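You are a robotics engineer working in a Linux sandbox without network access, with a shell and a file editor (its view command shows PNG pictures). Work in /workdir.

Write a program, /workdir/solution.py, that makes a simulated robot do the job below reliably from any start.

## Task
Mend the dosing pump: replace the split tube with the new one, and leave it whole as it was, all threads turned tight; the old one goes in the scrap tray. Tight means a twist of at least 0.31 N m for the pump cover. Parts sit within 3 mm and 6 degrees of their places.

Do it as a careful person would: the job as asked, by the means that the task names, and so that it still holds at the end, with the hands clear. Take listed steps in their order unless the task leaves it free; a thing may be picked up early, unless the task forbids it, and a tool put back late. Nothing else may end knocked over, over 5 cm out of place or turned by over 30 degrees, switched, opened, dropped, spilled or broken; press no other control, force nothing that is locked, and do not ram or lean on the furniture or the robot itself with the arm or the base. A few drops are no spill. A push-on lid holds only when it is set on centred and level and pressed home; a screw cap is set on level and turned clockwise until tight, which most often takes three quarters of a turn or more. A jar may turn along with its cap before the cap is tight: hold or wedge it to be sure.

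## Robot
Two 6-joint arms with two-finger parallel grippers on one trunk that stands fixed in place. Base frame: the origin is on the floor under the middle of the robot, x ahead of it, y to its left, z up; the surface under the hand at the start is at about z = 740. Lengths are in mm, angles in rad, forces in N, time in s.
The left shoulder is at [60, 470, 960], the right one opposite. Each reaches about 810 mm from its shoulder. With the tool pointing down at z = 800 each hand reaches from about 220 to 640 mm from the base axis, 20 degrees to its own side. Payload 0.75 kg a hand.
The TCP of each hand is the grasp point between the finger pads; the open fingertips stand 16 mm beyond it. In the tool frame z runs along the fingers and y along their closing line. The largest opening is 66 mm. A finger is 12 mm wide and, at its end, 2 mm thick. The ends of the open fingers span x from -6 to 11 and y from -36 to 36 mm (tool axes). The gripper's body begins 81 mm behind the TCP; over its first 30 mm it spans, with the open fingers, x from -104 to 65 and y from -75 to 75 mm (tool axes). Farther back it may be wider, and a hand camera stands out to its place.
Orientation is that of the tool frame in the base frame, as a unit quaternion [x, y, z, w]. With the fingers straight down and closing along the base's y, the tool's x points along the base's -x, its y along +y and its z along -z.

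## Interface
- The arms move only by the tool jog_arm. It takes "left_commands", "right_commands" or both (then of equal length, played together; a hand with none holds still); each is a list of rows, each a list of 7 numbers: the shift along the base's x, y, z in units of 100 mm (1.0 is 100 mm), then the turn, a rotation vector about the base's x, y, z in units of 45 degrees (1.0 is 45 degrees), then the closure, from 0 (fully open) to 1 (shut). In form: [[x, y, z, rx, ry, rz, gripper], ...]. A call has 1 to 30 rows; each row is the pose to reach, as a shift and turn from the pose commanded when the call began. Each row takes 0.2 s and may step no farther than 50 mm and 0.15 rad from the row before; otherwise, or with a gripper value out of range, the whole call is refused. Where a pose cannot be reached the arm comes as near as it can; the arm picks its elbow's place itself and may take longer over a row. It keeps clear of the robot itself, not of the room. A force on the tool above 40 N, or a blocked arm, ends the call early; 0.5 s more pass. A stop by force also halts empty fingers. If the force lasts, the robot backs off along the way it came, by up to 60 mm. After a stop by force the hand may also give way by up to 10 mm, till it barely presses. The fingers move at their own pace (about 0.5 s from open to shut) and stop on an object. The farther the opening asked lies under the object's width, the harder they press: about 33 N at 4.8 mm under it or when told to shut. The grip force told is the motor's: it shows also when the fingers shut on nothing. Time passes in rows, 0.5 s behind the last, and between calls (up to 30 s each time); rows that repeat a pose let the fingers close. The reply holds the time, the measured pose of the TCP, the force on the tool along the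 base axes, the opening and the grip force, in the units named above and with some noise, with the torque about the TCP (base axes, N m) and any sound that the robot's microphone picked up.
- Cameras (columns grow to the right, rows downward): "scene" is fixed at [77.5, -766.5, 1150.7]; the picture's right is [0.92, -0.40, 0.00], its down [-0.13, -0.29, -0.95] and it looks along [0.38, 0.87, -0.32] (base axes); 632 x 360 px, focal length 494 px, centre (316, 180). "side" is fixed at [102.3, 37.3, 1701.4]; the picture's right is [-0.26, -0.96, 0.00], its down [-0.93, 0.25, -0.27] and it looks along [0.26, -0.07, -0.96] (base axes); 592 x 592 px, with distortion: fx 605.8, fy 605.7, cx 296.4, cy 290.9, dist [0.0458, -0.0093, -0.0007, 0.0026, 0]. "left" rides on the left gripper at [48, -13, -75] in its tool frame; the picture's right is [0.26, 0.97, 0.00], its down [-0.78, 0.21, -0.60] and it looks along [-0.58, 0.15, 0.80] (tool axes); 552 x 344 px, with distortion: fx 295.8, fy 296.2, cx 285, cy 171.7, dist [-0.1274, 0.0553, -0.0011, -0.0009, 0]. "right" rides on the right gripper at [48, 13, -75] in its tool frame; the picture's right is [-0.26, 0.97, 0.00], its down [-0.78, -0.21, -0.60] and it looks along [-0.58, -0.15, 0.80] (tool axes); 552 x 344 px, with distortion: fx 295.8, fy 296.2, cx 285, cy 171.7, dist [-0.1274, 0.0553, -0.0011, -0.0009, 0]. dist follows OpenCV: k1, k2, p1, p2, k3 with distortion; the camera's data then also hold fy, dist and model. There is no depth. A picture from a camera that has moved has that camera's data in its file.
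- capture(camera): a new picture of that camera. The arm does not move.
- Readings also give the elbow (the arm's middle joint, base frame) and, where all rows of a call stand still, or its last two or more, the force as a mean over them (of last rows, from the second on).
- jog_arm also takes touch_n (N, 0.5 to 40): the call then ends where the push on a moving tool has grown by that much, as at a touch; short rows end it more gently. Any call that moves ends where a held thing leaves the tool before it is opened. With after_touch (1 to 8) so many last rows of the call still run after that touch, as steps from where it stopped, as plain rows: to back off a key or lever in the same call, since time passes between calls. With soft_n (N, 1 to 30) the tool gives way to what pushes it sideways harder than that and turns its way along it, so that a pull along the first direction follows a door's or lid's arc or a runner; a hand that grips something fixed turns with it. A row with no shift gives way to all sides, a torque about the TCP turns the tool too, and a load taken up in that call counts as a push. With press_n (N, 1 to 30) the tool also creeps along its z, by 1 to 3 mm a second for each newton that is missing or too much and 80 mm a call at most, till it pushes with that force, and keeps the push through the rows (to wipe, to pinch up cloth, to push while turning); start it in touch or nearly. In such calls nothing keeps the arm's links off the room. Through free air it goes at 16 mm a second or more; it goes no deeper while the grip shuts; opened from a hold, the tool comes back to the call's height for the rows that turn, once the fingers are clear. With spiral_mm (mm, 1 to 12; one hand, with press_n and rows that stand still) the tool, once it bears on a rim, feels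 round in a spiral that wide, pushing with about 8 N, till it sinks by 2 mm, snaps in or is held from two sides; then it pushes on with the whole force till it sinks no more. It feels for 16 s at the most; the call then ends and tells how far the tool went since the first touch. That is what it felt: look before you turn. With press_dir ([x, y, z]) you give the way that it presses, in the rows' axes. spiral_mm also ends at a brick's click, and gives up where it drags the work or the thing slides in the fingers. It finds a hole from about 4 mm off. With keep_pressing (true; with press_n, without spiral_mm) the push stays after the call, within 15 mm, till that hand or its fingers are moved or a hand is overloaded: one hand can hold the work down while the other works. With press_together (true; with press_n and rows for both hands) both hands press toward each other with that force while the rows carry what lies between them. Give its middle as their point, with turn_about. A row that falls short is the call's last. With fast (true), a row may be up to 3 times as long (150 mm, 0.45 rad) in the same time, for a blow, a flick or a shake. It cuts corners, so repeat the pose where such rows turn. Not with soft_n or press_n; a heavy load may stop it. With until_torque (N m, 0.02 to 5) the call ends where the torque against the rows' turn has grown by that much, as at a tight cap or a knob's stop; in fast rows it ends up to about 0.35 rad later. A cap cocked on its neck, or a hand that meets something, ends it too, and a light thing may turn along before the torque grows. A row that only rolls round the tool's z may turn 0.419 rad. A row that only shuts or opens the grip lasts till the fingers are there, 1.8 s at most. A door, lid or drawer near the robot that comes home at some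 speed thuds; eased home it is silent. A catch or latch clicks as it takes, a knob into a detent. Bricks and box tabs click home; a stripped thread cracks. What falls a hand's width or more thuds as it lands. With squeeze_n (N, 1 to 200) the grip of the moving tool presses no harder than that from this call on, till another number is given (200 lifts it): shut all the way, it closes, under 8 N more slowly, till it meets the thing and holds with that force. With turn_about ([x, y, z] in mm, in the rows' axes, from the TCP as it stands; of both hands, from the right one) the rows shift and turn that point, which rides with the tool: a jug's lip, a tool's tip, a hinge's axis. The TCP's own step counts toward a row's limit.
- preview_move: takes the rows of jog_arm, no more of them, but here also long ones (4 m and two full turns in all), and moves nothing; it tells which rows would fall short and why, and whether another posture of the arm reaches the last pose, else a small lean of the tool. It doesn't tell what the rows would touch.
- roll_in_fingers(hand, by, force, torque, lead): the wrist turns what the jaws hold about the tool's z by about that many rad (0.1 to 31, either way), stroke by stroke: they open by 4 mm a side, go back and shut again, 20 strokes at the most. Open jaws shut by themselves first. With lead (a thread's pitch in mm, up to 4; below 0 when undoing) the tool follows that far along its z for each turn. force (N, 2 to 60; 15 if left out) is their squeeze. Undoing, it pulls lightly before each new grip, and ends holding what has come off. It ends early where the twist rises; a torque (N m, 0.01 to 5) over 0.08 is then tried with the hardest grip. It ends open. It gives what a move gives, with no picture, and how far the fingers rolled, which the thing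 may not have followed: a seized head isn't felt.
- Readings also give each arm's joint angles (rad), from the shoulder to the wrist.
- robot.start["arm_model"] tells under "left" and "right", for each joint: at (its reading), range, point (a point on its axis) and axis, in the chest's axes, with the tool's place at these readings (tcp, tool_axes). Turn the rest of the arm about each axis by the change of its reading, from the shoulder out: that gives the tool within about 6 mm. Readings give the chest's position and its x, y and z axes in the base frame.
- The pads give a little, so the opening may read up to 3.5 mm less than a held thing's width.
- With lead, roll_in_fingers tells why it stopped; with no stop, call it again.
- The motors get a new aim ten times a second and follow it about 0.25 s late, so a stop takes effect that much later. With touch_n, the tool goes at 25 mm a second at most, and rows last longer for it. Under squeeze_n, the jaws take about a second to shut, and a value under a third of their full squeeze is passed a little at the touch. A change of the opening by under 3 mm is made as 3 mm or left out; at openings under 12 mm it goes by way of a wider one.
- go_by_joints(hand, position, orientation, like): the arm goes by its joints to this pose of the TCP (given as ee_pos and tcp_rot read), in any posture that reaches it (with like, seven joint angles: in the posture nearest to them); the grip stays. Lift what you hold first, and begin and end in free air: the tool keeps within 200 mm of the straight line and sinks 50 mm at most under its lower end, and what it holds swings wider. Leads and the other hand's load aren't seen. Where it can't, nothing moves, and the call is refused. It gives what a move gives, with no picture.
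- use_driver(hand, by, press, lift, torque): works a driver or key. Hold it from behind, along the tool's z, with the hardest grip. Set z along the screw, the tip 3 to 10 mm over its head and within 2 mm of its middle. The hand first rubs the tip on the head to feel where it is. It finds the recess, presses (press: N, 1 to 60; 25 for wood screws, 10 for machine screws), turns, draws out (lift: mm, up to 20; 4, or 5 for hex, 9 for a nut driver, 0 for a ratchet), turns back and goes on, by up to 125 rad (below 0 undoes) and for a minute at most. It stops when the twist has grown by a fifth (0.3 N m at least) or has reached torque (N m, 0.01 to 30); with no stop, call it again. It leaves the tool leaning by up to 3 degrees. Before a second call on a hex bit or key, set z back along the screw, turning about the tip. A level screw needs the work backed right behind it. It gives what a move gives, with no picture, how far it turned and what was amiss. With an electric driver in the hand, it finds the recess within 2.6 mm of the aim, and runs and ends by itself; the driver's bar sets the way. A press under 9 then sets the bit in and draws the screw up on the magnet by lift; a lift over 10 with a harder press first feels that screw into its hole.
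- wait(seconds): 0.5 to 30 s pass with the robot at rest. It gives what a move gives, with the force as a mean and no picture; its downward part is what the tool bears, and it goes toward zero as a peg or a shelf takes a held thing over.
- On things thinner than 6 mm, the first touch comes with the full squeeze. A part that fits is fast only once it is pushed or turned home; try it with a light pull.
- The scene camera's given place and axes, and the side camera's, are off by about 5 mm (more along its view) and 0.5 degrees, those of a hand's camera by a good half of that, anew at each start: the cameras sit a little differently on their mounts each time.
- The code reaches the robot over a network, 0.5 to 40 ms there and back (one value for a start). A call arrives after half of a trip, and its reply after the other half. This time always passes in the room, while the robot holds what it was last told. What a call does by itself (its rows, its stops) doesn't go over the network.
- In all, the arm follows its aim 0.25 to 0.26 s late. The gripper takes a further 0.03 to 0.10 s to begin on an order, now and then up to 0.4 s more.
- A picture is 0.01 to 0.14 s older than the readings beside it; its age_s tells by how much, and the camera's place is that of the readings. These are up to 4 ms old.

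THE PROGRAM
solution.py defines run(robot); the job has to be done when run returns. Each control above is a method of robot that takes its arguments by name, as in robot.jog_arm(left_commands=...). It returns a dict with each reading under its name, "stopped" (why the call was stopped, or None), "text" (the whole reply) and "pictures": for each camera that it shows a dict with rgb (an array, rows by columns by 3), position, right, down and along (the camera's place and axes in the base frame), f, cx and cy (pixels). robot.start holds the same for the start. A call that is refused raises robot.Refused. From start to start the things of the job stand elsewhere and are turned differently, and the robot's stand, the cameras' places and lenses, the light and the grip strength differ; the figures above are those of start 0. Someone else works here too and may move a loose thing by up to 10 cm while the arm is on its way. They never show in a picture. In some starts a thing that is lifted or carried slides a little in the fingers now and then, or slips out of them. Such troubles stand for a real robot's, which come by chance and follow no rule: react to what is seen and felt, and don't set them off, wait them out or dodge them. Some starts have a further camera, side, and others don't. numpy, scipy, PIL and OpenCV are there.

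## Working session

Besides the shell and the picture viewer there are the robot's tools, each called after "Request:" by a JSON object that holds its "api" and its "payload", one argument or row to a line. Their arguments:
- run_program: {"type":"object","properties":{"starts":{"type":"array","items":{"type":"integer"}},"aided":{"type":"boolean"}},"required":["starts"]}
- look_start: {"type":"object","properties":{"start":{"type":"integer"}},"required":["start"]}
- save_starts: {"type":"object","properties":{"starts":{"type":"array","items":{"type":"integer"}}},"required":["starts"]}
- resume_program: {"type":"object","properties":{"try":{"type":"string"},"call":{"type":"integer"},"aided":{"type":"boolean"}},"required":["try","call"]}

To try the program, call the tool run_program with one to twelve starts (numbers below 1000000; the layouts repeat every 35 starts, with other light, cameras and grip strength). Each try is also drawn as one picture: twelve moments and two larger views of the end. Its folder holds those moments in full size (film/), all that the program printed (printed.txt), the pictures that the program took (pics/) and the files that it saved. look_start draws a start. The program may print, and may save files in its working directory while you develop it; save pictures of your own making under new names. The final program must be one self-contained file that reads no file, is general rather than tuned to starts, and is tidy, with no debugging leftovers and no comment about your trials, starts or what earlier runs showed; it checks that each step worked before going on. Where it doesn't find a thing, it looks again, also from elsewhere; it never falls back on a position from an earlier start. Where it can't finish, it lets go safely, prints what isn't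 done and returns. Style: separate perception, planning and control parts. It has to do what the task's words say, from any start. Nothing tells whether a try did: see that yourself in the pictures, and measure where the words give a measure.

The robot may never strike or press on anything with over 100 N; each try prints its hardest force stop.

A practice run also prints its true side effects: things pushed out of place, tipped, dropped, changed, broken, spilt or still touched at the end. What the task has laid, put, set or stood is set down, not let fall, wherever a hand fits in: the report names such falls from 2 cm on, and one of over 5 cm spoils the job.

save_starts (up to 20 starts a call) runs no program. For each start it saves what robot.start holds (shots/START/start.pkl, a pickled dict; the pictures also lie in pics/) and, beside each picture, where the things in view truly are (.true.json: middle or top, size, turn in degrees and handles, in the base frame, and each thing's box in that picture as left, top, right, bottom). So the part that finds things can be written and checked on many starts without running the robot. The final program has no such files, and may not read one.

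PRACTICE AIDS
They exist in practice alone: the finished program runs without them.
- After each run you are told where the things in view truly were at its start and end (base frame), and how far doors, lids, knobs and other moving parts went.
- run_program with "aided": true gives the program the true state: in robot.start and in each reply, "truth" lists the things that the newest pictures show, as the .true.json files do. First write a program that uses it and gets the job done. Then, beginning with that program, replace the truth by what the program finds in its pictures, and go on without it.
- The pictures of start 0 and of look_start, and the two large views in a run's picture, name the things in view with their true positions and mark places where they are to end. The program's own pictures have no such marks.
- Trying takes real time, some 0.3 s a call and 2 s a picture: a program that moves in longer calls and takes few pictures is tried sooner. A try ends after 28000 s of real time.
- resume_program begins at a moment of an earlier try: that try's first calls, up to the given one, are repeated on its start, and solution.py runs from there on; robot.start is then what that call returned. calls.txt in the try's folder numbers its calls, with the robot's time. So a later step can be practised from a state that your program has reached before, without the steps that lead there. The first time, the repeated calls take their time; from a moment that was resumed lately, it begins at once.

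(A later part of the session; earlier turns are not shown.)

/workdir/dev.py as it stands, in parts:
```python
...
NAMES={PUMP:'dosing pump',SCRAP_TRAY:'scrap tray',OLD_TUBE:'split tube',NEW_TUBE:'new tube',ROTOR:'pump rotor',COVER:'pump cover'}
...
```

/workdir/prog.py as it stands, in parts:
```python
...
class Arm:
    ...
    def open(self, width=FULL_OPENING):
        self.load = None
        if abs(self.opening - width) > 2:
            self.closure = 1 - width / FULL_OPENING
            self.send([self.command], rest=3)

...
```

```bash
            if max(length(shift[:2]), abs(shift[2]) / 2, 80 * length(angle)) < tolerance:
                return
            if self.go(goal):
                raise Setback(f"the {self.side} hand met something")

    def lower(self, depth):
        """Goes straight down till it touches; tells whether it did."""
        steps = np.linspace(0, depth, int(depth / 5) + 2)[1:]
        return bool(self.send([moved(self.command, (0, 0, -step)) for step in steps], touch_n=5))

    def roll(self, angle, pitch=0.0, step=0.14, **options):
        """Turns the tool about its own axis, counter-clockwise from above, along a thread of that pitch."""
        angles = np.linspace(0, angle, int(abs(angle) / step) + 2)[1:]
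        return self.send([self.command @ lifted(-pitch * a / (2 * np.pi), -a) for a in angles], **options)

    def open(self, width=FULL_OPENING):
        self.load = None
        if abs(self.opening - width) > 2:
            self.closure = 1 - width / FULL_OPENING
            self.send([self.command], rest=3)

    def close_on(self, part, part_pose):
        """Shuts the fingers; tells whether they hold the part."""
        self.closure = 1.0
        self.send([self.command], rest=4)
        if abs(self.opening - part.width) < 3:
            self.load, self.load_pose = part, inverse(self.pose) @ part_pose
        return self.load is part

    def tool_for(self, load_target):
        return load_target @ inverse(self.load_pose)
E
cat > 5_job.py <<'E'


# =============================================================================
# The job
# =============================================================================

LOOKOUT = pose((25, 0, -65))    # from a grip back to where the camera sees the whole part
HOVER = pose((0, 0, -24))       # from a grip back to where the fingers are just clear
THREAD_START = 4.0              # height of the cover when it lies loose on its thread
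UNDO_TURN = np.radians(395)
TWIST = 0.38                    # N m over the running twist; tight is 0.31

# How a part goes into the pump: the height at which it is lined up, and that at which it rests.
Way = namedtuple("Way", "gate rest")
WAYS = {NEW_TUBE: Way(11, 0), ROTOR: Way(23, 0), COVER: Way(10, THREAD_START)}


class Job:
    def __init__(self, robot):
        link = Link(robot)
        self.arms = [Arm(link, side) for side in ("left", "right")]
        self.scene = Scene()
        self.arm = None
        self.spots = {}

    # ---- getting about

    def rest(self, arm):
        if arm.pose[2, 3] < 930:
            arm.rise(950 - arm.pose[2, 3])
        arm.travel(aim((300, np.sign(arm.kinematics.shoulder[1]) * 350, 1030)))

    def use(self, arm):
        """Makes an arm the working one; the other keeps out of its way."""
        if arm is not self.arm:
            self.rest(next(other for other in self.arms if other is not arm))
            self.arm = arm

    def move(self, goal):
        """Takes the working hand up, over everything known, and down to a pose."""
        arm = self.arm
        if self.scene.poses:
            hanging = 20 + (arm.load.handle[2] - arm.load.foot if arm.load else 16)
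            safe = self.scene.top(without=arm.load) + hanging
            if arm.pose[2, 3] < safe - 5:
                arm.rise(safe - arm.pose[2, 3])
            if goal[2, 3] < safe - 5:
                arm.travel(moved(goal, (0, 0, safe - goal[2, 3])))
        arm.travel(goal)

    # ---- looking

    def look(self):
        """A picture from the working hand; what it holds is measured anew in it."""
        arm, picture = self.arm, self.arm.look()
        if arm.load:
            self.scene.put(arm.load, arm.pose @ arm.load_pose)
            self.scene.track(picture, arm.load, HELD, frame=arm.pose)
            arm.load_pose = inverse(arm.pose) @ self.scene.poses[arm.load]
        return picture

    def spot(self, picture, part):
        return part in self.scene.poses and self.scene.track(picture, part, WIDE) or self.scene.find(picture, part)

    def locate(self, part, near=None):
        """Looks over the table from one place after another till a part is found."""
        near = self.scene.poses[part][:3, 3] if near is None else near
        holding = self.arm and self.arm.load
        for arm, view in plan_views([self.arm] if holding else self.arms, near)[:12]:
            self.use(arm)
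            if not holding:
                arm.open()
            self.move(view)
            if self.scene.find(self.look(), part):
                return
        raise Setback(f"the {part.name} is not to be seen")

    def look_from(self, view, part):
        """Brings the camera to a pose in a part's frame and measures the part from there."""
        arm = self.arm
        for _ in range(4):
            before = self.scene.poses[part]
            self.use(arm)
            self.move(before @ view)
            picture = self.look()
            if not self.spot(picture, part):
                self.locate(part)
            elif length(apply(before, part.middle) - apply(self.scene.poses[part], part.middle)) < 25:
                return picture
        raise Setback(f"the {part.name} does not stay in view")

    def view_pump(self, view):
        """Measures the pump from a pose in its frame, and levels the working arm by it."""
        picture = self.look_from(view, PUMP)
        correction = self.arm.level(self.scene.poses[PUMP], PUMP_Z)
        self.scene.put(PUMP, correction @ self.scene.poses[PUMP])
        picture.camera = correction @ picture.camera
        return picture

    def offset_in_pump(self, part):
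        """Looks at a part and at the pump below it; returns the part's pose in the pump's frame."""
        picture = self.look()
        if not (self.scene.track(picture, PUMP, NEAR) or self.spot(picture, PUMP)):
            raise Setback("the pump is not where it was")
        if not (part is self.arm.load or self.spot(picture, part)):
            raise Setback(f"the {part.name} is not where it was")
        return self.scene.in_pump(part)

    # ---- handling

    def grasp(self, part, hold):
        """Closes the last few centimetres on a part and grips it."""
        arm, poses = self.arm, self.scene.poses
        arm.open(part.opening)
        arm.settle(poses[part] @ hold @ HOVER, 2.0, tries=3)
        if not self.scene.track(self.look(), part, NEAR):
            raise Setback(f"the {part.name} is not where it was")
        arm.settle(poses[part] @ hold, 1.0, tries=4)
        if not arm.close_on(part, poses[part]):
            raise Setback(f"the fingers missed the {part.name}")

    def take(self, part, target):
        """Grips a part in a way that suits its target."""
        for _ in range(3):
            before = self.scene.poses[part]
            arm, hold = plan_hold(self.arms, self.scene, part, target)
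            self.use(arm)
            arm.open()
            if part in self.scene.mounted:
                self.view_pump(self.scene.in_pump(part) @ hold @ LOOKOUT)
                self.scene.mounted.remove(part)
                if not self.spot(self.look(), part):
                    continue
            else:
                self.look_from(hold @ LOOKOUT, part)
            change = inverse(before) @ self.scene.poses[part]
            if length(change[:3, 3]) < 25 and length(rotvec(change)) < 0.2:
                return self.grasp(part, hold)
        raise Setback(f"the {part.name} keeps moving")

    def release(self):
        arm = self.arm
        self.scene.put(arm.load, arm.pose @ arm.load_pose)
        arm.open(arm.load.opening)
        arm.rise(30)

    def set_down(self, target):
        """Sets the held part down by touch."""
        arm = self.arm
        arm.go(arm.tool_for(moved(target, (0, 0, 18))))
        for _ in range(3):
            if arm.lower(35) and (arm.pose @ arm.load_pose)[2, 3] < target[2, 3] + 10:
                break
        self.release()

    def put_aside(self, part):
        target = self.spots[part]
        self.move(self.arm.tool_for(moved(target, (0, 0, 50))))
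        self.look()
        self.set_down(target)

    def lower_into_pump(self, part):
        """Lines the held part up over its place and lowers it; starts again where it catches."""
        arm, way = self.arm, WAYS[part]

        def tool_at(height):
            return arm.tool_for(self.scene.poses[PUMP] @ lifted(height))

        self.view_pump(arm.tool_for(lifted(48)))
        arm.settle(tool_at(way.gate + 20), 1.5, tries=2)
        self.offset_in_pump(part)
        for _ in range(6):
            for _ in range(3):
                arm.settle(tool_at(way.gate), 0.6)
                offset = self.offset_in_pump(part)
                if fits(part, offset, way.gate + 3, slack=0.9):
                    break
            arm.go(tool_at(way.gate - 7))
            if fits(part, self.offset_in_pump(part), way.gate - 4, slack=2):
                arm.go(tool_at(way.rest - 3))
                if fits(part, self.offset_in_pump(part), way.rest + 2, slack=2.3):
                    return
        raise Setback(f"the {part.name} does not go into its place")

    def install(self, part):
        self.take(part, self.scene.poses[PUMP])
        self.lower_into_pump(part)
        hold = inverse(self.arm.load_pose)
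        self.release()
        self.arm.open()
        self.arm.travel(self.scene.poses[part] @ hold @ LOOKOUT)
        if not fits(part, self.offset_in_pump(part), WAYS[part].rest + 2.3, slack=2.3):
            raise Setback(f"the {part.name} does not sit in its place")
        self.scene.mounted.append(part)

    def nearest_arm(self):
        return min(self.arms, key=lambda arm: arm.kinematics.span(aim(self.scene.poses[PUMP][:3, 3])))

    def turn_cover(self, angle, **options):
        """Grips the cover's wing and turns it as far toward an angle as the wrist goes.

        Returns the angle that it turned, and whether the turn was stopped.
        """
        arm, scene, direction = self.arm, self.scene, np.sign(angle)
        hold = inverse(scene.poses[COVER]) @ plan_wing_grip(arm, scene.poses[COVER], direction)
        arm.open()
        picture = self.view_pump(scene.in_pump(COVER) @ hold @ LOOKOUT)
        if not scene.track(picture, COVER, NEAR):
            raise Setback("the cover is not on the pump")
        self.grasp(COVER, inverse(scene.poses[COVER]) @ plan_wing_grip(arm, scene.poses[COVER], direction))
        start = arm.joints[5]
        if direction < 0:
            arm.send([moved(arm.command, (0, 0, -3))])
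        stopped = arm.roll(direction * min(abs(angle), ROLL_LIMIT + direction * start), PITCH, **options)
        return start - arm.joints[5], bool(stopped)

    def twist(self):
        self.arm.send([self.arm.command], rest=2)
        return self.arm.reading("moment")[2]

    # ---- the steps

    def survey(self):
        self.locate(PUMP, near=np.array([430, 0]))
        for part, side in ((SCRAP_TRAY, -1), (NEW_TUBE, 1)):
            self.locate(part, near=apply(self.scene.poses[PUMP], (-150 * side, -30, 0)))
        side = np.sign(self.nearest_arm().kinematics.shoulder[1])
        tray = self.scene.poses[SCRAP_TRAY]
        for part, y in ((COVER, -50), (ROTOR, 60)):
            x, y, _ = apply(tray, (140 if side < 0 else -436, y, 0))
            self.spots[part] = upright((x, y, TABLE_Z - part.foot), yaw_of(self.scene.poses[PUMP]))

    def unscrew_cover(self):
        self.use(self.nearest_arm())
        left = UNDO_TURN
        for _ in range(6):
            left -= self.turn_cover(left)[0]
            self.release()
            if left < 0.15:
                return
        raise Setback("the cover does not turn")

    def remove_cover(self):
        self.spots[COVER][:3, :3] = turn((0, 0, yaw_of(self.scene.poses[COVER])))
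        self.take(COVER, self.spots[COVER])
        self.arm.go(moved(self.arm.pose, (0, 0, 9)))
        if self.offset_in_pump(COVER)[2, 3] < THREAD_START + 3:
            raise Setback("the cover is still on its thread")
        self.put_aside(COVER)

    def remove_rotor(self):
        """The rollers pinch the tube and lift it along; it drops back when the rotor is twisted."""
        self.take(ROTOR, self.spots[ROTOR])
        arm, scene = self.arm, self.scene
        if length(scene.in_pump(ROTOR)[:3, 3]) < 10:
            raised = scene.poses[PUMP] @ lifted(21.5)
            arm.settle(arm.tool_for(raised), 1.0, tries=3)
            sense = np.sign(arm.joints[5])
            for angle in (0.8 * sense, 0):
                arm.go(arm.kinematics.within_reach(arm.tool_for(raised @ lifted(0, angle))))
            arm.go(moved(arm.pose, (0, 0, 20)))
            self.look()
        self.put_aside(ROTOR)

    def scrap_old_tube(self):
        def target():
            tray = self.scene.poses[SCRAP_TRAY]
            flipped = abs(wrap(yaw_of(tray) - yaw_of(self.scene.poses[OLD_TUBE]))) > np.pi / 2
            return tray @ lifted(4, np.pi * flipped) @ pose((0, 29, 0))

        self.take(OLD_TUBE, target())
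        self.arm.go(moved(self.arm.pose, (0, 0, 30)))
        self.look_from(inverse(self.scene.poses[SCRAP_TRAY]) @ self.arm.tool_for(moved(target(), (0, 0, 110))),
                       SCRAP_TRAY)
        self.arm.travel(self.arm.tool_for(moved(target(), (0, 0, 45))))
        self.set_down(target())

    def tighten_cover(self):
        arm, turned = self.arm, 0.0
        while turned > -3 * np.pi:
            angle, stopped = self.turn_cover(-2 * np.pi, step=0.08, until_torque=0.35)
            turned += angle
            if stopped:
                for _ in range(8):
                    if self.twist() > TWIST + 0.2:
                        break
                    arm.roll(-0.02)
                self.release()
                return
            self.release()
        raise Setback("the cover does not get tight")

    # ---- running

    def let_go(self):
        """Frees the working hand without letting anything fall."""
        arm = self.arm
        if arm and arm.load:
            arm.lower(max(arm.pose[2, 3] - TABLE_Z, 10))
            self.release()
        elif arm:
            arm.open(min(max(arm.opening, 34), FULL_OPENING))
            arm.rise(30)

    def attempt(self, step):
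        for _ in range(4):
            try:
                step()
                return True
            except Setback as setback:
                print(f"Setback: {setback}.")
                try:
                    self.let_go()
                except Setback as further:
                    print(f"Setback: {further}.")
        return False

    def run(self):
        steps = [("find the parts", self.survey),
                 ("unscrew the cover", self.unscrew_cover),
                 ("set the cover aside", self.remove_cover),
                 ("set the rotor aside", self.remove_rotor),
                 ("put the split tube in the scrap tray", self.scrap_old_tube),
                 ("fit the new tube", lambda: self.install(NEW_TUBE)),
                 ("fit the rotor", lambda: self.install(ROTOR)),
                 ("set the cover on", lambda: self.install(COVER)),
                 ("tighten the cover", self.tighten_cover)]
        while steps and self.attempt(steps[0][1]):
            print(f"Done: {steps.pop(0)[0]}.")
        for name, _ in steps:
            print(f"Not done: {name}.")
        if self.arm:
            self.attempt(lambda: self.rest(self.arm))


def fits(part, offset, height, slack):
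    """Whether a part's pose in the pump's frame is centred, level and no higher than given."""
    aside = max(length(offset[:2, 3]), abs(apply(offset, part.handle * (1, 1, 0))[0]))
    return aside < slack and offset[2, 3] < height and tilt_of(offset) < np.radians(1.5 * slack)


def run(robot):
    Job(robot).run()
E
cd /workdir && cat > dev.py <<'E'


# ======================= dev only =======================
import pickle, time, traceback
np.set_printoptions(suppress=True,precision=2,linewidth=200)
TRUTH={}; LOG=[]; MOVES=[]; FITS=[]; N=[0]; SEEN=[{}]; JOB=[None]; T0=time.time()
NAMES={PUMP:'dosing pump',SCRAP_TRAY:'scrap tray',OLD_TUBE:'split tube',NEW_TUBE:'new tube',ROTOR:'pump rotor',COVER:'pump cover'}
def true_pose(part,T):
    t=T.get(NAMES[part])
    if not t: return None
    dz,dy={PUMP:(18,15),SCRAP_TRAY:(-15,0),OLD_TUBE:(-15,28),NEW_TUBE:(-15,28),ROTOR:(-18,0),COVER:(-42.5,0)}[part]
    return upright(np.add(t['centre'],(0,0,dz)),np.radians(t['yaw']))@pose((0,dy,0))
def say(m):
    l,y=lean_and_yaw(m); return '(%.1f %.1f %.1f|%.1f %.1f %.1f)'%(*m[:3,3],*np.degrees([l[0],l[1],y]))
def saytool(m): return say(m@pose(rotation=TOOL_DOWN))
def tsay(part):
    t=SEEN[0].get(NAMES[part]); 
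    return 'T'+say(true_pose(part,SEEN[0])).split('|')[0].replace('.0','')+'|t%d y%d)'%(t['tilt'],t['yaw']) if t else 'T-'
def trel(part):
    a,b=true_pose(PUMP,TRUTH),true_pose(part,TRUTH)
    if a is None or b is None: return ''
    r=inverse(a)@b; return 'T(%.0f %.0f %.0f|t%d y%.0f)'%(*r[:3,3],TRUTH[NAMES[part]]['tilt'],np.degrees(yaw_of(r)))
def wrapm(cls,name):
    def deco(f):
        old=getattr(cls,name); setattr(cls,name,lambda self,*a,**k:f(old,self,*a,**k)); return f
    return deco
@wrapm(Link,'call')
def _(old,self,name,**k):
    r=old(self,name,**k); N[0]+=1
    if name=='capture':
        SEEN[0]={t['name']:t for t in r.get('truth',[]) if 'centre' in t}; TRUTH.update(SEEN[0])
    extra=[l for l in r['text'].split('\n') if l and not l.startswith(('left_','right_','chest','time_s','left joints','right joints','stopped','picture','truth'))]
    if r.get('stopped'): print(f'[{N[0]}] STOP',r['stopped'][:150])
    if extra and name!='capture': print(f'[{N[0]}] TEXT',extra)
    return r
@wrapm(Arm,'look')
def _(old,self):
    p=old(self); p.n=N[0]; j=JOB[0]
    LOG.append(dict(n=N[0],side=self.side,camera=p.camera,mount=self.mount,opening=self.opening,truth=SEEN[0],poses={k.name:v for k,v in j.scene.poses.items()},mounted=[k.name for k in j.scene.mounted],load=self.load and self.load.name,joints=self.joints,errors=self.reading_errors,data={k:v for k,v in self.link.readings['pictures'][self.side].items() if k!='rgb'}))
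    return p
@wrapm(Arm,'send')
def _(old,self,commands,rest=1,**k):
    a=(self.side,self.commanded_joints(),self.joints,self.slack.copy())
    try: return old(self,commands,rest,**k)
    finally: MOVES.append(a+(self.commanded_joints(),self.joints,self.link.readings['stopped'],len(commands),self.load and self.load.name,N[0],self.reading('ft_force'),self.reading('moment'),self.kinematics.sag(self.joints)-self.kinematics.sag(a[2])))
def show(arm,tag):
    print(f'[{N[0]}] {tag} {arm.side[0]}',saytool(arm.pose),'s%d'%arm.kinematics.span(arm.pose),'F',*np.round(arm.reading('ft_force')).astype(int),'M',*arm.reading('moment'),'w',arm.opening)
@wrapm(Arm,'settle')
def _(old,self,goal,tol,tries=5):
    n=N[0]; old(self,goal,tol,tries); g=self.kinematics.within_reach(goal)
    print('   settle',N[0]-n,'tol',tol,(g[:3,3]-self.pose[:3,3]).round(1),np.degrees(length(rotvec(g@inverse(self.pose)))).round(1))
for _n in ('close_on','roll','lower'):
    @wrapm(Arm,_n)
    def _(old,self,*a,_n=_n,**k):
        r=old(self,*a,**k); show(self,_n); return r
@wrapm(Arm,'level')
def _(old,self,seen,h):
    r=old(self,seen,h); print('   level',self.side,(self.reading_errors*1000).round()); return r
@wrapm(Scene,'fit')
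def _(old,self,picture,part,guess,search,frame=None):
    f=old(self,picture,part,guess,search,frame); FITS.append((picture.n,part.name,guess,search and tuple(search),frame,tuple(f)))
    if VERBOSE[0]: print(f'   fit{picture.n} {part.name} r{search.reaches[0]} {f.share:.2f}/{f.edges}',say(f.pose),tsay(part))
    return f
VERBOSE=[True]
@wrapm(Job,'offset_in_pump')
def _(old,self,part):
    VERBOSE[0]=False; n=len(FITS)
    try: r=old(self,part)
    finally: VERBOSE[0]=True
    print(f'[{N[0]}] rel {part.name}',say(r),trel(part),*['%.2f'%f[5][2] for f in FITS[n:]],'F',*np.round(self.arm.reading('ft_force')).astype(int)); return r
@wrapm(Job,'twist')
def _(old,self,*a):
    r=old(self,*a); print('   twist',r); return r
_plan=plan_hold
def plan_hold(arms,scene,part,target):
    arm,hold=_plan(arms,scene,part,target); print('   plan',part.name,arm.side,saytool(hold),[int(arm.kinematics.span(p@hold)) for p in (scene.poses[part],target)]); return arm,hold
if TRUTH_FIND:
    @wrapm(Scene,'find')
    def _(old,self,picture,part):
        g=true_pose(part,SEEN[0])
        if g is None: return False
        b=SEEN[0][NAMES[part]]['box']
        if not picture.contains(flat(apply(inverse(picture.camera)@g,part.middle))): return False
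        best=None
        for dx,dy in ((0,0),(12,0),(-12,0),(0,12),(0,-12),(15,15),(-15,15),(15,-15),(-15,-15)):
            VERBOSE[0]=False; f=self.fit(picture,part,moved(g,(dx,dy,0)),WIDE); VERBOSE[0]=True
            if best is None or f.share*f.edges>best.share*best.edges: best=f
            if f.share>0.7: break
        print(f'   find{picture.n} {part.name} {best.share:.2f}/{best.edges}',say(best.pose),tsay(part))
        if best.share>0.45 and best.edges>=30: self.put(part,best.pose); return True
        return False
def run(robot):
    try:
        JOB[0]=Job(robot); print('mounts',[a.mount[:3,3] for a in JOB[0].arms]); JOB[0].run()
    except Exception: traceback.print_exc(); print(traceback.format_exc())
    finally:
        pickle.dump(dict(log=LOG,moves=MOVES,fits=FITS),open('log.pkl','wb')); print('END',N[0],'calls',JOB[0].arms[0].link.readings['time_s'],'s; cpu',round(time.process_time()),*[p.name+trel(p) for p in (NEW_TUBE,ROTOR,COVER)])
E
cat > build.sh <<'E'
#!/bin/bash
# ./build.sh final | dev | truth
cd /workdir; cat src/[0-9]_*.py > prog.py
case $1 in
 final) cp prog.py solution.py;;
 dev) ( cat prog.py; echo "TRUTH_FIND=False"; cat dev.py $2 ) > solution.py;;
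 truth) ( cat prog.py; echo "TRUTH_FIND=True"; cat dev.py $2 ) > solution.py;;
esac
python3 -m py_compile solution.py && python3 -c "import solution"
E
./build.sh truth && python3 - <<'E'
import pickle,time
from solution import *
import solution as S
class Rb:
    start=pickle.load(open('shots/0/start.pkl','rb'))
t=time.time(); j=Job(Rb()); print(time.time()-t,[a.mount[:3,3] for a in j.arms])
from lay import things
for s in range(35):
    T=things(s); sc=Scene()
    sc.put(PUMP,true_pose(PUMP,T)); sc.put(NEW_TUBE,true_pose(NEW_TUBE,T)); sc.put(SCRAP_TRAY,true_pose(SCRAP_TRAY,T)); j.scene=sc
    side=np.sign(j.nearest_arm().kinematics.shoulder[1]); out=f'{s}'
    for part in (COVER,ROTOR,OLD_TUBE,NEW_TUBE):
        if part is OLD_TUBE: tg=sc.poses[SCRAP_TRAY]@pose((0,29,4))
        elif part is NEW_TUBE: tg=sc.poses[PUMP]
        else: tg=upright((*apply(sc.poses[SCRAP_TRAY],(140 if side<0 else -436,0,0))[:2],740-part.foot),yaw_of(sc.poses[PUMP]))
        try:
            arm,hold=S._plan(j.arms,sc,part,tg); l,y=lean_and_yaw(hold@pose(rotation=TOOL_DOWN))
            out+=f' | {arm.side[0]} {np.degrees(l[1]*np.cos(y)):3.0f} f{abs(np.degrees(y)):3.0f} {max(arm.kinematics.span(p@hold) for p in (sc.poses[part],tg)):.0f}'
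        except Setback: out+=' | NONE'
        if part in sc.mounted: sc.mounted.remove(part); sc.poses[part]=tg
    print(out)
print(time.time()-t)
E
```

```text
0.12922334671020508 [array([ 51.62, -12.74, -76.24]), array([ 46.44,  10.45, -73.81])]
0 | r   5 f  0 547 | r   0 f  0 557 | r   0 f  0 520 | l   0 f  0 544
1 | r  15 f  0 566 | r  15 f  0 562 | r   5 f  0 549 | l   5 f180 565
2 | l  10 f180 567 | l  10 f180 562 | r  10 f  0 563 | l   5 f180 548
3 | l  15 f180 561 | l  10 f180 568 | r   5 f  0 562 | l   0 f  0 543
4 | l   5 f180 565 | l   5 f180 561 | r  25 f  0 579 | l   0 f  0 521
5 | l   0 f  0 500 | l   0 f  0 495 | r  15 f  0 567 | l   0 f  0 459
6 | r  10 f  0 558 | r  10 f  0 553 | r  -0 f180 561 | l   0 f  0 560
7 | l   0 f  0 543 | l   0 f  0 538 | r  10 f  0 563 | l   0 f  0 487
8 | l  10 f180 570 | l  10 f180 566 | r  15 f  0 577 | l   0 f  0 549
9 | l   0 f  0 559 | l   0 f  0 554 | r  15 f  0 563 | l   0 f  0 511
10 | l  10 f180 555 | l   5 f180 563 | r  15 f  0 566 | l   0 f  0 529
11 | l   5 f180 553 | l   5 f180 549 | r   0 f  0 529 | l   0 f  0 531
12 | r  10 f  0 567 | r  10 f  0 562 | r   5 f  0 548 | l   5 f180 558
13 | l   5 f180 560 | l   5 f180 555 | r  10 f  0 552 | l   0 f  0 514
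14 | l  15 f180 557 | l  10 f180 566 | r  10 f  0 555 | l   0 f  0 554
15 | r  20 f  0 579 | r  15 f  0 582 | r   0 f  0 543 | r  10 f  0 569
16 | l   0 f  0 529 | l   0 f  0 524 | l  10 f180 563 | l   0 f  0 462
17 | l   5 f180 562 | l   5 f180 557 | r   5 f  0 555 | l   0 f  0 549
18 | l  10 f180 554 | l   5 f180 566 | r   5 f  0 563 | l   0 f  0 559
19 | l   0 f  0 542 | l   0 f  0 537 | r  10 f  0 556 | l   0 f  0 493
20 | r   0 f  0 506 | r   0 f  0 501 | r   0 f  0 461 | r   0 f  0 564
21 | l  10 f180 559 | l  10 f180 555 | r   0 f  0 544 | l   0 f  0 551
22 | l   5 f180 553 | l   5 f180 548 | r   0 f  0 542 | l   0 f  0 535
23 | r  20 f  0 566 | r  15 f  0 573 | r   0 f  0 559 | l -10 f  0 576
24 | l   0 f  0 537 | l   0 f  0 532 | r  20 f  0 561 | l   0 f  0 491
25 | r   5 f  0 563 | r   5 f  0 559 | r   0 f  0 542 | l   0 f  0 558
26 | l   0 f  0 526 | l   0 f  0 521 | r  10 f  0 562 | l   0 f  0 490
27 | l   0 f  0 559 | l   0 f  0 554 | l  10 f180 571 | l   0 f  0 507
28 | l  20 f180 579 | l  15 f180 582 | r  25 f  0 570 | l   0 f  0 542
29 | l  20 f180 565 | l  15 f180 573 | r  20 f  0 570 | l   0 f  0 560
30 | r   5 f  0 563 | r   5 f  0 558 | r   0 f  0 526 | l  15 f180 569
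31 | l  10 f180 560 | l   5 f180 566 | r  10 f  0 562 | l   0 f  0 524
32 | l  15 f180 565 | l  15 f180 561 | r   5 f  0 553 | l   0 f  0 559
33 | l   0 f  0 505 | l   0 f  0 499 | l   5 f180 567 | l   0 f  0 460
34 | r  15 f  0 559 | r  10 f  0 568 | r   0 f  0 558 | l   5 f180 559
1.8937907218933105
```

Request:
{"api": "run_program", "payload": {
  "starts": [0,23],
  "aided": true
}}

```text
start 0: the program ran to its end; ended at 5 s after 3 calls; force stops 0; side effects: none; picture: runs/014_start0/film.png
truly, at the start (base frame, mm): dosing pump middle [355.0, -15.0, 789.0], turned -91.0 degrees; new tube middle [329.0, 113.0, 760.0], turned -88.0 degrees; pump rotor middle [370.0, -15.0, 825.0], turned -91.0 degrees; pump cover middle [370.0, -15.0, 849.0], turned -91.0 degrees; split tube middle [342.0, -14.0, 822.0], turned -91.0 degrees; scrap tray top [397.0, -193.0, 749.0], turned -88.0 degrees; service tray middle [402.0, -45.0, 748.0], turned -88.0 degrees; scrap tray middle [397.0, -193.0, 760.0], turned -88.0 degrees
truly, at the end (base frame, mm): dosing pump middle [355.0, -15.0, 789.0], turned -91.0 degrees; new tube middle [329.0, 113.0, 760.0], turned -88.0 degrees; pump rotor middle [370.0, -15.0, 825.0], turned -91.0 degrees; pump cover middle [370.0, -15.0, 849.0], turned -91.0 degrees; split tube middle [342.0, -14.0, 822.0], turned -91.0 degrees; scrap tray top [397.0, -193.0, 749.0], turned -88.0 degrees; service tray middle [402.0, -45.0, 748.0], turned -88.0 degrees; scrap tray middle [397.0, -193.0, 760.0], turned -88.0 degrees; blue coupling middle [361.0, -491.0, 748.0], turned 0.0 degrees; red coupling middle [447.0, -481.0, 748.0], turned 0.0 degrees; detergent pack middle [565.0, -504.0, 822.0], turned -90.0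 degrees; red coupling middle [318.0, -601.0, 748.0], turned 0.0 degrees; black plug middle [275.0, -633.0, 748.0], turned -180.0 degrees; rinse aid pack middle [565.0, -605.0, 822.0], turned -90.0 degrees; pump leaflet middle [710.0, -104.0, 873.0], turned -96.0 degrees; blue coupling middle [404.0, -651.0, 748.0], turned 0.0 degrees
mounts [array([ 51.62, -12.74, -76.24]), array([ 46.44,  10.45, -73.81])]
Traceback (most recent call last):
  File "solution.py", line 1225, in run
    JOB[0]=Job(robot); print('mounts',[a.mount[:3,3] for a in JOB[0].arms]); JOB[0].run()
                                                                             ~~~~~~~~~~^^
  File "solution.py", line 1115, in run
    while steps and self.attempt(steps[0][1]):
                    ~~~~~~~~~~~~^^^^^^^^^^^^^
  File "solution.py", line 1095, in attempt
    step()
    ~~~~^^
  File "solution.py", line 1011, in survey
    self.locate(PUMP, near=np.array([430, 0]))
    ~~~~~~~~~~~^^^^^^^^^^^^^^^^^^^^^^^^^^^^^^^
  File "solution.py", line 861, in locate
    if self.scene.find(self.look(), part):
       ~~~~~~~~~~~~~~~^^^^^^^^^^^^^^^^^^^
  File "solution.py", line 1156, in <lambda>
    old=getattr(cls,name); setattr(cls,name,lambda self,*a,**k:f(old,self,*a,**k)); return f
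                                                               ~^^^^^^^^^^^^^^^^^
  File "solution.py", line 1213, in _
    b=SEEN[0][NAMES[part]]['box']
      ~~~~~~~~~~~~~~~~~~~~^^^^^^^
KeyError: 'box'
Traceback (most recent call last):
  File "solution.py", line 1225, in run
    JOB[0]=Job(robot); print('mounts',[a.mount[:3,3] for a in JOB[0].arms]); JOB[0].run()
                                                                             ~~~~~~~~~~^^
  File "solution.py", line 1115, in run
    while steps and self.attempt(steps[0][1]):
                    ~~~~~~~~~~~~^^^^^^^^^^^^^
  File "solution.py", line 1095, in attempt
    step()
    ~~~~^^
  File "solution.py", line 1011, in survey
    self.locate(PUMP, near=np.array([430, 0]))
    ~~~~~~~~~~~^^^^^^^^^^^^^^^^^^^^^^^^^^^^^^^
  File "solution.py", line 861, in locate
    if self.scene.find(self.look(), part):
       ~~~~~~~~~~~~~~~^^^^^^^^^^^^^^^^^^^
  File "solution.py", line 1156, in <lambda>
    old=getattr(cls,name); setattr(cls,name,lambda self,*a,**k:f(old,self,*a,**k)); return f
                                                               ~^^^^^^^^^^^^^^^^^
  File "solution.py", line 1213, in _
    b=SEEN[0][NAMES[part]]['box']
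      ~~~~~~~~~~~~~~~~~~~~^^^^^^^
KeyError: 'box'

END 3 calls 4.9 s; cpu 1 new tubeT(-129 -15 -62|t0 y3) rotorT(-0 -0 0|t0 y0) coverT(-0 -0 -0|t0 y0)

start 23: the program ran to its end; ended at 5 s after 3 calls; force stops 0; side effects: none; picture: runs/014_start23/film.png
truly, at the start (base frame, mm): dosing pump middle [452.0, -26.0, 789.0], turned -87.0 degrees; new tube middle [388.0, 139.0, 760.0], turned 82.0 degrees; pump rotor middle [467.0, -25.0, 825.0], turned -87.0 degrees; pump cover middle [467.0, -25.0, 849.0], turned -87.0 degrees; split tube middle [440.0, -27.0, 822.0], turned -87.0 degrees; scrap tray top [390.0, -187.0, 749.0], turned -91.0 degrees; scrap tray middle [390.0, -187.0, 760.0], turned -91.0 degrees; service tray middle [403.0, -40.0, 748.0], turned -91.0 degrees; blue coupling middle [361.0, -391.0, 748.0], turned 0.0 degrees; detergent pack middle [564.0, -404.0, 822.0], turned -90.0 degrees
truly, at the end (base frame, mm): dosing pump middle [452.0, -26.0, 789.0], turned -87.0 degrees; new tube middle [388.0, 139.0, 760.0], turned 82.0 degrees; pump rotor middle [467.0, -25.0, 825.0], turned -87.0 degrees; pump cover middle [467.0, -25.0, 849.0], turned -87.0 degrees; split tube middle [440.0, -27.0, 822.0], turned -87.0 degrees; scrap tray top [390.0, -187.0, 749.0], turned -91.0 degrees; service tray middle [403.0, -40.0, 748.0], turned -91.0 degrees; scrap tray middle [390.0, -187.0, 760.0], turned -91.0 degrees; pump leaflet middle [684.0, -1.0, 873.0], turned -85.0 degrees
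mounts [array([ 46.84, -13.43, -72.6 ]), array([ 47.68,  11.57, -75.45])]
Traceback (most recent call last):
  File "solution.py", line 1225, in run
    JOB[0]=Job(robot); print('mounts',[a.mount[:3,3] for a in JOB[0].arms]); JOB[0].run()
                                                                             ~~~~~~~~~~^^
  File "solution.py", line 1115, in run
    while steps and self.attempt(steps[0][1]):
                    ~~~~~~~~~~~~^^^^^^^^^^^^^
  File "solution.py", line 1095, in attempt
    step()
    ~~~~^^
  File "solution.py", line 1011, in survey
    self.locate(PUMP, near=np.array([430, 0]))
    ~~~~~~~~~~~^^^^^^^^^^^^^^^^^^^^^^^^^^^^^^^
  File "solution.py", line 861, in locate
    if self.scene.find(self.look(), part):
       ~~~~~~~~~~~~~~~^^^^^^^^^^^^^^^^^^^
  File "solution.py", line 1156, in <lambda>
    old=getattr(cls,name); setattr(cls,name,lambda self,*a,**k:f(old,self,*a,**k)); return f
                                                               ~^^^^^^^^^^^^^^^^^
  File "solution.py", line 1213, in _
    b=SEEN[0][NAMES[part]]['box']
      ~~~~~~~~~~~~~~~~~~~~^^^^^^^
KeyError: 'box'
Traceback (most recent call last):
  File "solution.py", line 1225, in run
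    JOB[0]=Job(robot); print('mounts',[a.mount[:3,3] for a in JOB[0].arms]); JOB[0].run()
                                                                             ~~~~~~~~~~^^
  File "solution.py", line 1115, in run
    while steps and self.attempt(steps[0][1]):
                    ~~~~~~~~~~~~^^^^^^^^^^^^^
  File "solution.py", line 1095, in attempt
    step()
    ~~~~^^
  File "solution.py", line 1011, in survey
    self.locate(PUMP, near=np.array([430, 0]))
    ~~~~~~~~~~~^^^^^^^^^^^^^^^^^^^^^^^^^^^^^^^
  File "solution.py", line 861, in locate
    if self.scene.find(self.look(), part):
       ~~~~~~~~~~~~~~~^^^^^^^^^^^^^^^^^^^
  File "solution.py", line 1156, in <lambda>
    old=getattr(cls,name); setattr(cls,name,lambda self,*a,**k:f(old,self,*a,**k)); return f
                                                               ~^^^^^^^^^^^^^^^^^
  File "solution.py", line 1213, in _
    b=SEEN[0][NAMES[part]]['box']
      ~~~~~~~~~~~~~~~~~~~~^^^^^^^
KeyError: 'box'

END 3 calls 5.0 s; cpu 1 new tubeT(-173 -98 -62|t0 y169) rotorT(-0 0 0|t0 y-0) coverT(-0 0 -0|t0 y-0)
```

```bash
cd /workdir && python3 - <<'E'
s=open('dev.py').read()
s=s.replace("        b=SEEN[0][NAMES[part]]['box']\n","")
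s=s.replace("TRUTH={}; LOG","import builtins\nOUT=[]\ndef print(*a):\n    OUT.append(' '.join(str(x) for x in a))\n    if OUT[-1].startswith(('Setback','Not done','END','Traceback')): builtins.print(OUT[-1][-600:])\nTRUTH={}; LOG")
s=s.replace("traceback.print_exc(); print","print")
s+="        open('dev.txt','w').write('\\n'.join(OUT)+'\\n')\n"
open('dev.py','w').write(s)
E
./build.sh truth; wc -l prog.py
```

```text
1130 prog.py
```

Request:
{"api": "run_program", "payload": {
  "starts": [0,23],
  "aided": true
}}

```text
start 0: the program ran to its end; ended at 231 s after 162 calls; force stops 0; side effects: none; picture: runs/015_start0/film.png
truly, at the start (base frame, mm): dosing pump middle [355.0, -15.0, 789.0], turned -91.0 degrees; new tube middle [329.0, 113.0, 760.0], turned -88.0 degrees; pump rotor middle [370.0, -15.0, 825.0], turned -91.0 degrees; pump cover middle [370.0, -15.0, 849.0], turned -91.0 degrees; split tube middle [342.0, -14.0, 822.0], turned -91.0 degrees; scrap tray top [397.0, -193.0, 749.0], turned -88.0 degrees; service tray middle [402.0, -45.0, 748.0], turned -88.0 degrees; scrap tray middle [397.0, -193.0, 760.0], turned -88.0 degrees
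truly, at the end (base frame, mm): dosing pump middle [353.0, -14.0, 789.0], turned -92.0 degrees; new tube middle [324.0, -15.0, 840.0], turned -94.0 degrees; pump rotor middle [466.0, -330.0, 758.0], turned -109.0 degrees; pump cover middle [355.0, -326.0, 763.0], turned -60.0 degrees; split tube middle [398.0, -197.0, 764.0], turned -88.0 degrees; scrap tray top [398.0, -193.0, 749.0], turned -88.0 degrees; blue coupling middle [361.0, -491.0, 748.0], turned 0.0 degrees; scrap tray middle [398.0, -193.0, 760.0], turned -88.0 degrees; red coupling middle [447.0, -481.0, 748.0], turned 0.0 degrees; detergent pack middle [565.0, -504.0, 822.0], turned -90.0 degrees; red coupling middle [318.0, -601.0, 748.0], turned 0.0 degrees; black plug middle [275.0, -633.0, 748.0], turned -180.0 degrees; rinse aid pack middle [565.0, -605.0, 822.0], turned -90.0 degrees; blue coupling middle [404.0, -651.0, 748.0], turned 0.0 degrees; service tray middle [402.0, -45.0, 748.0], turned -88.0 degrees
Setback: the pump is not where it was.
Setback: no hand can move the new tube.
Setback: no hand can move the new tube.
Setback: no hand can move the new tube.
Not done: fit the new tube.
Not done: fit the rotor.
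Not done: set the cover on.
Not done: tighten the cover.
END 162 calls 230.5 s; cpu 9 new tubeT(-1 -15 26|t6 y0) rotorT(312 109 -67|t0 y-17) coverT(312 -2 -86|t0 y32)

start 23: the program ran to its end; ended at 168 s after 115 calls; force stops 1, the hardest at 47 N; side effects: none; picture: runs/015_start23/film.png
truly, at the start (base frame, mm): dosing pump middle [452.0, -26.0, 789.0], turned -87.0 degrees; new tube middle [388.0, 139.0, 760.0], turned 82.0 degrees; pump rotor middle [467.0, -25.0, 825.0], turned -87.0 degrees; pump cover middle [467.0, -25.0, 849.0], turned -87.0 degrees; split tube middle [440.0, -27.0, 822.0], turned -87.0 degrees; scrap tray top [390.0, -187.0, 749.0], turned -91.0 degrees; scrap tray middle [390.0, -187.0, 760.0], turned -91.0 degrees; service tray middle [403.0, -40.0, 748.0], turned -91.0 degrees; blue coupling middle [361.0, -391.0, 748.0], turned 0.0 degrees; detergent pack middle [564.0, -404.0, 822.0], turned -90.0 degrees
truly, at the end (base frame, mm): dosing pump middle [452.0, -26.0, 789.0], turned -87.0 degrees; new tube middle [388.0, 139.0, 760.0], turned 82.0 degrees; pump rotor middle [467.0, -369.0, 766.0], turned -93.0 degrees; pump cover middle [336.0, -363.0, 771.0], turned -53.0 degrees; split tube middle [439.0, -366.0, 770.0], turned -93.0 degrees; scrap tray top [390.0, -187.0, 749.0], turned -91.0 degrees; blue coupling middle [364.0, -392.0, 748.0], turned 179.0 degrees; red coupling middle [427.0, -382.0, 749.0], turned 8.0 degrees; red coupling middle [318.0, -501.0, 748.0], turned 0.0 degrees; black plug middle [275.0, -533.0, 748.0], turned 180.0 degrees; scrap tray middle [390.0, -187.0, 760.0], turned -91.0 degrees; detergent pack middle [564.0, -403.0, 822.0], turned -91.0 degrees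; blue coupling middle [404.0, -551.0, 748.0], turned 0.0 degrees; rinse aid pack middle [564.0, -505.0, 822.0], turned -90.0 degrees; blue hose middle [362.0, -625.0, 744.0]; red hose middle [444.0, -615.0, 744.0]
Setback: no hand can move the split tube.
Setback: no hand can move the split tube.
Setback: no hand can move the split tube.
Setback: no hand can move the split tube.
Not done: put the split tube in the scrap tray.
Not done: fit the new tube.
Not done: fit the rotor.
Not done: set the cover on.
Not done: tighten the cover.
END 115 calls 168.1 s; cpu 5 new tubeT(-173 -98 -62|t0 y169) rotorT(343 -18 -59|t24 y-6) coverT(330 -148 -78|t10 y34)
```

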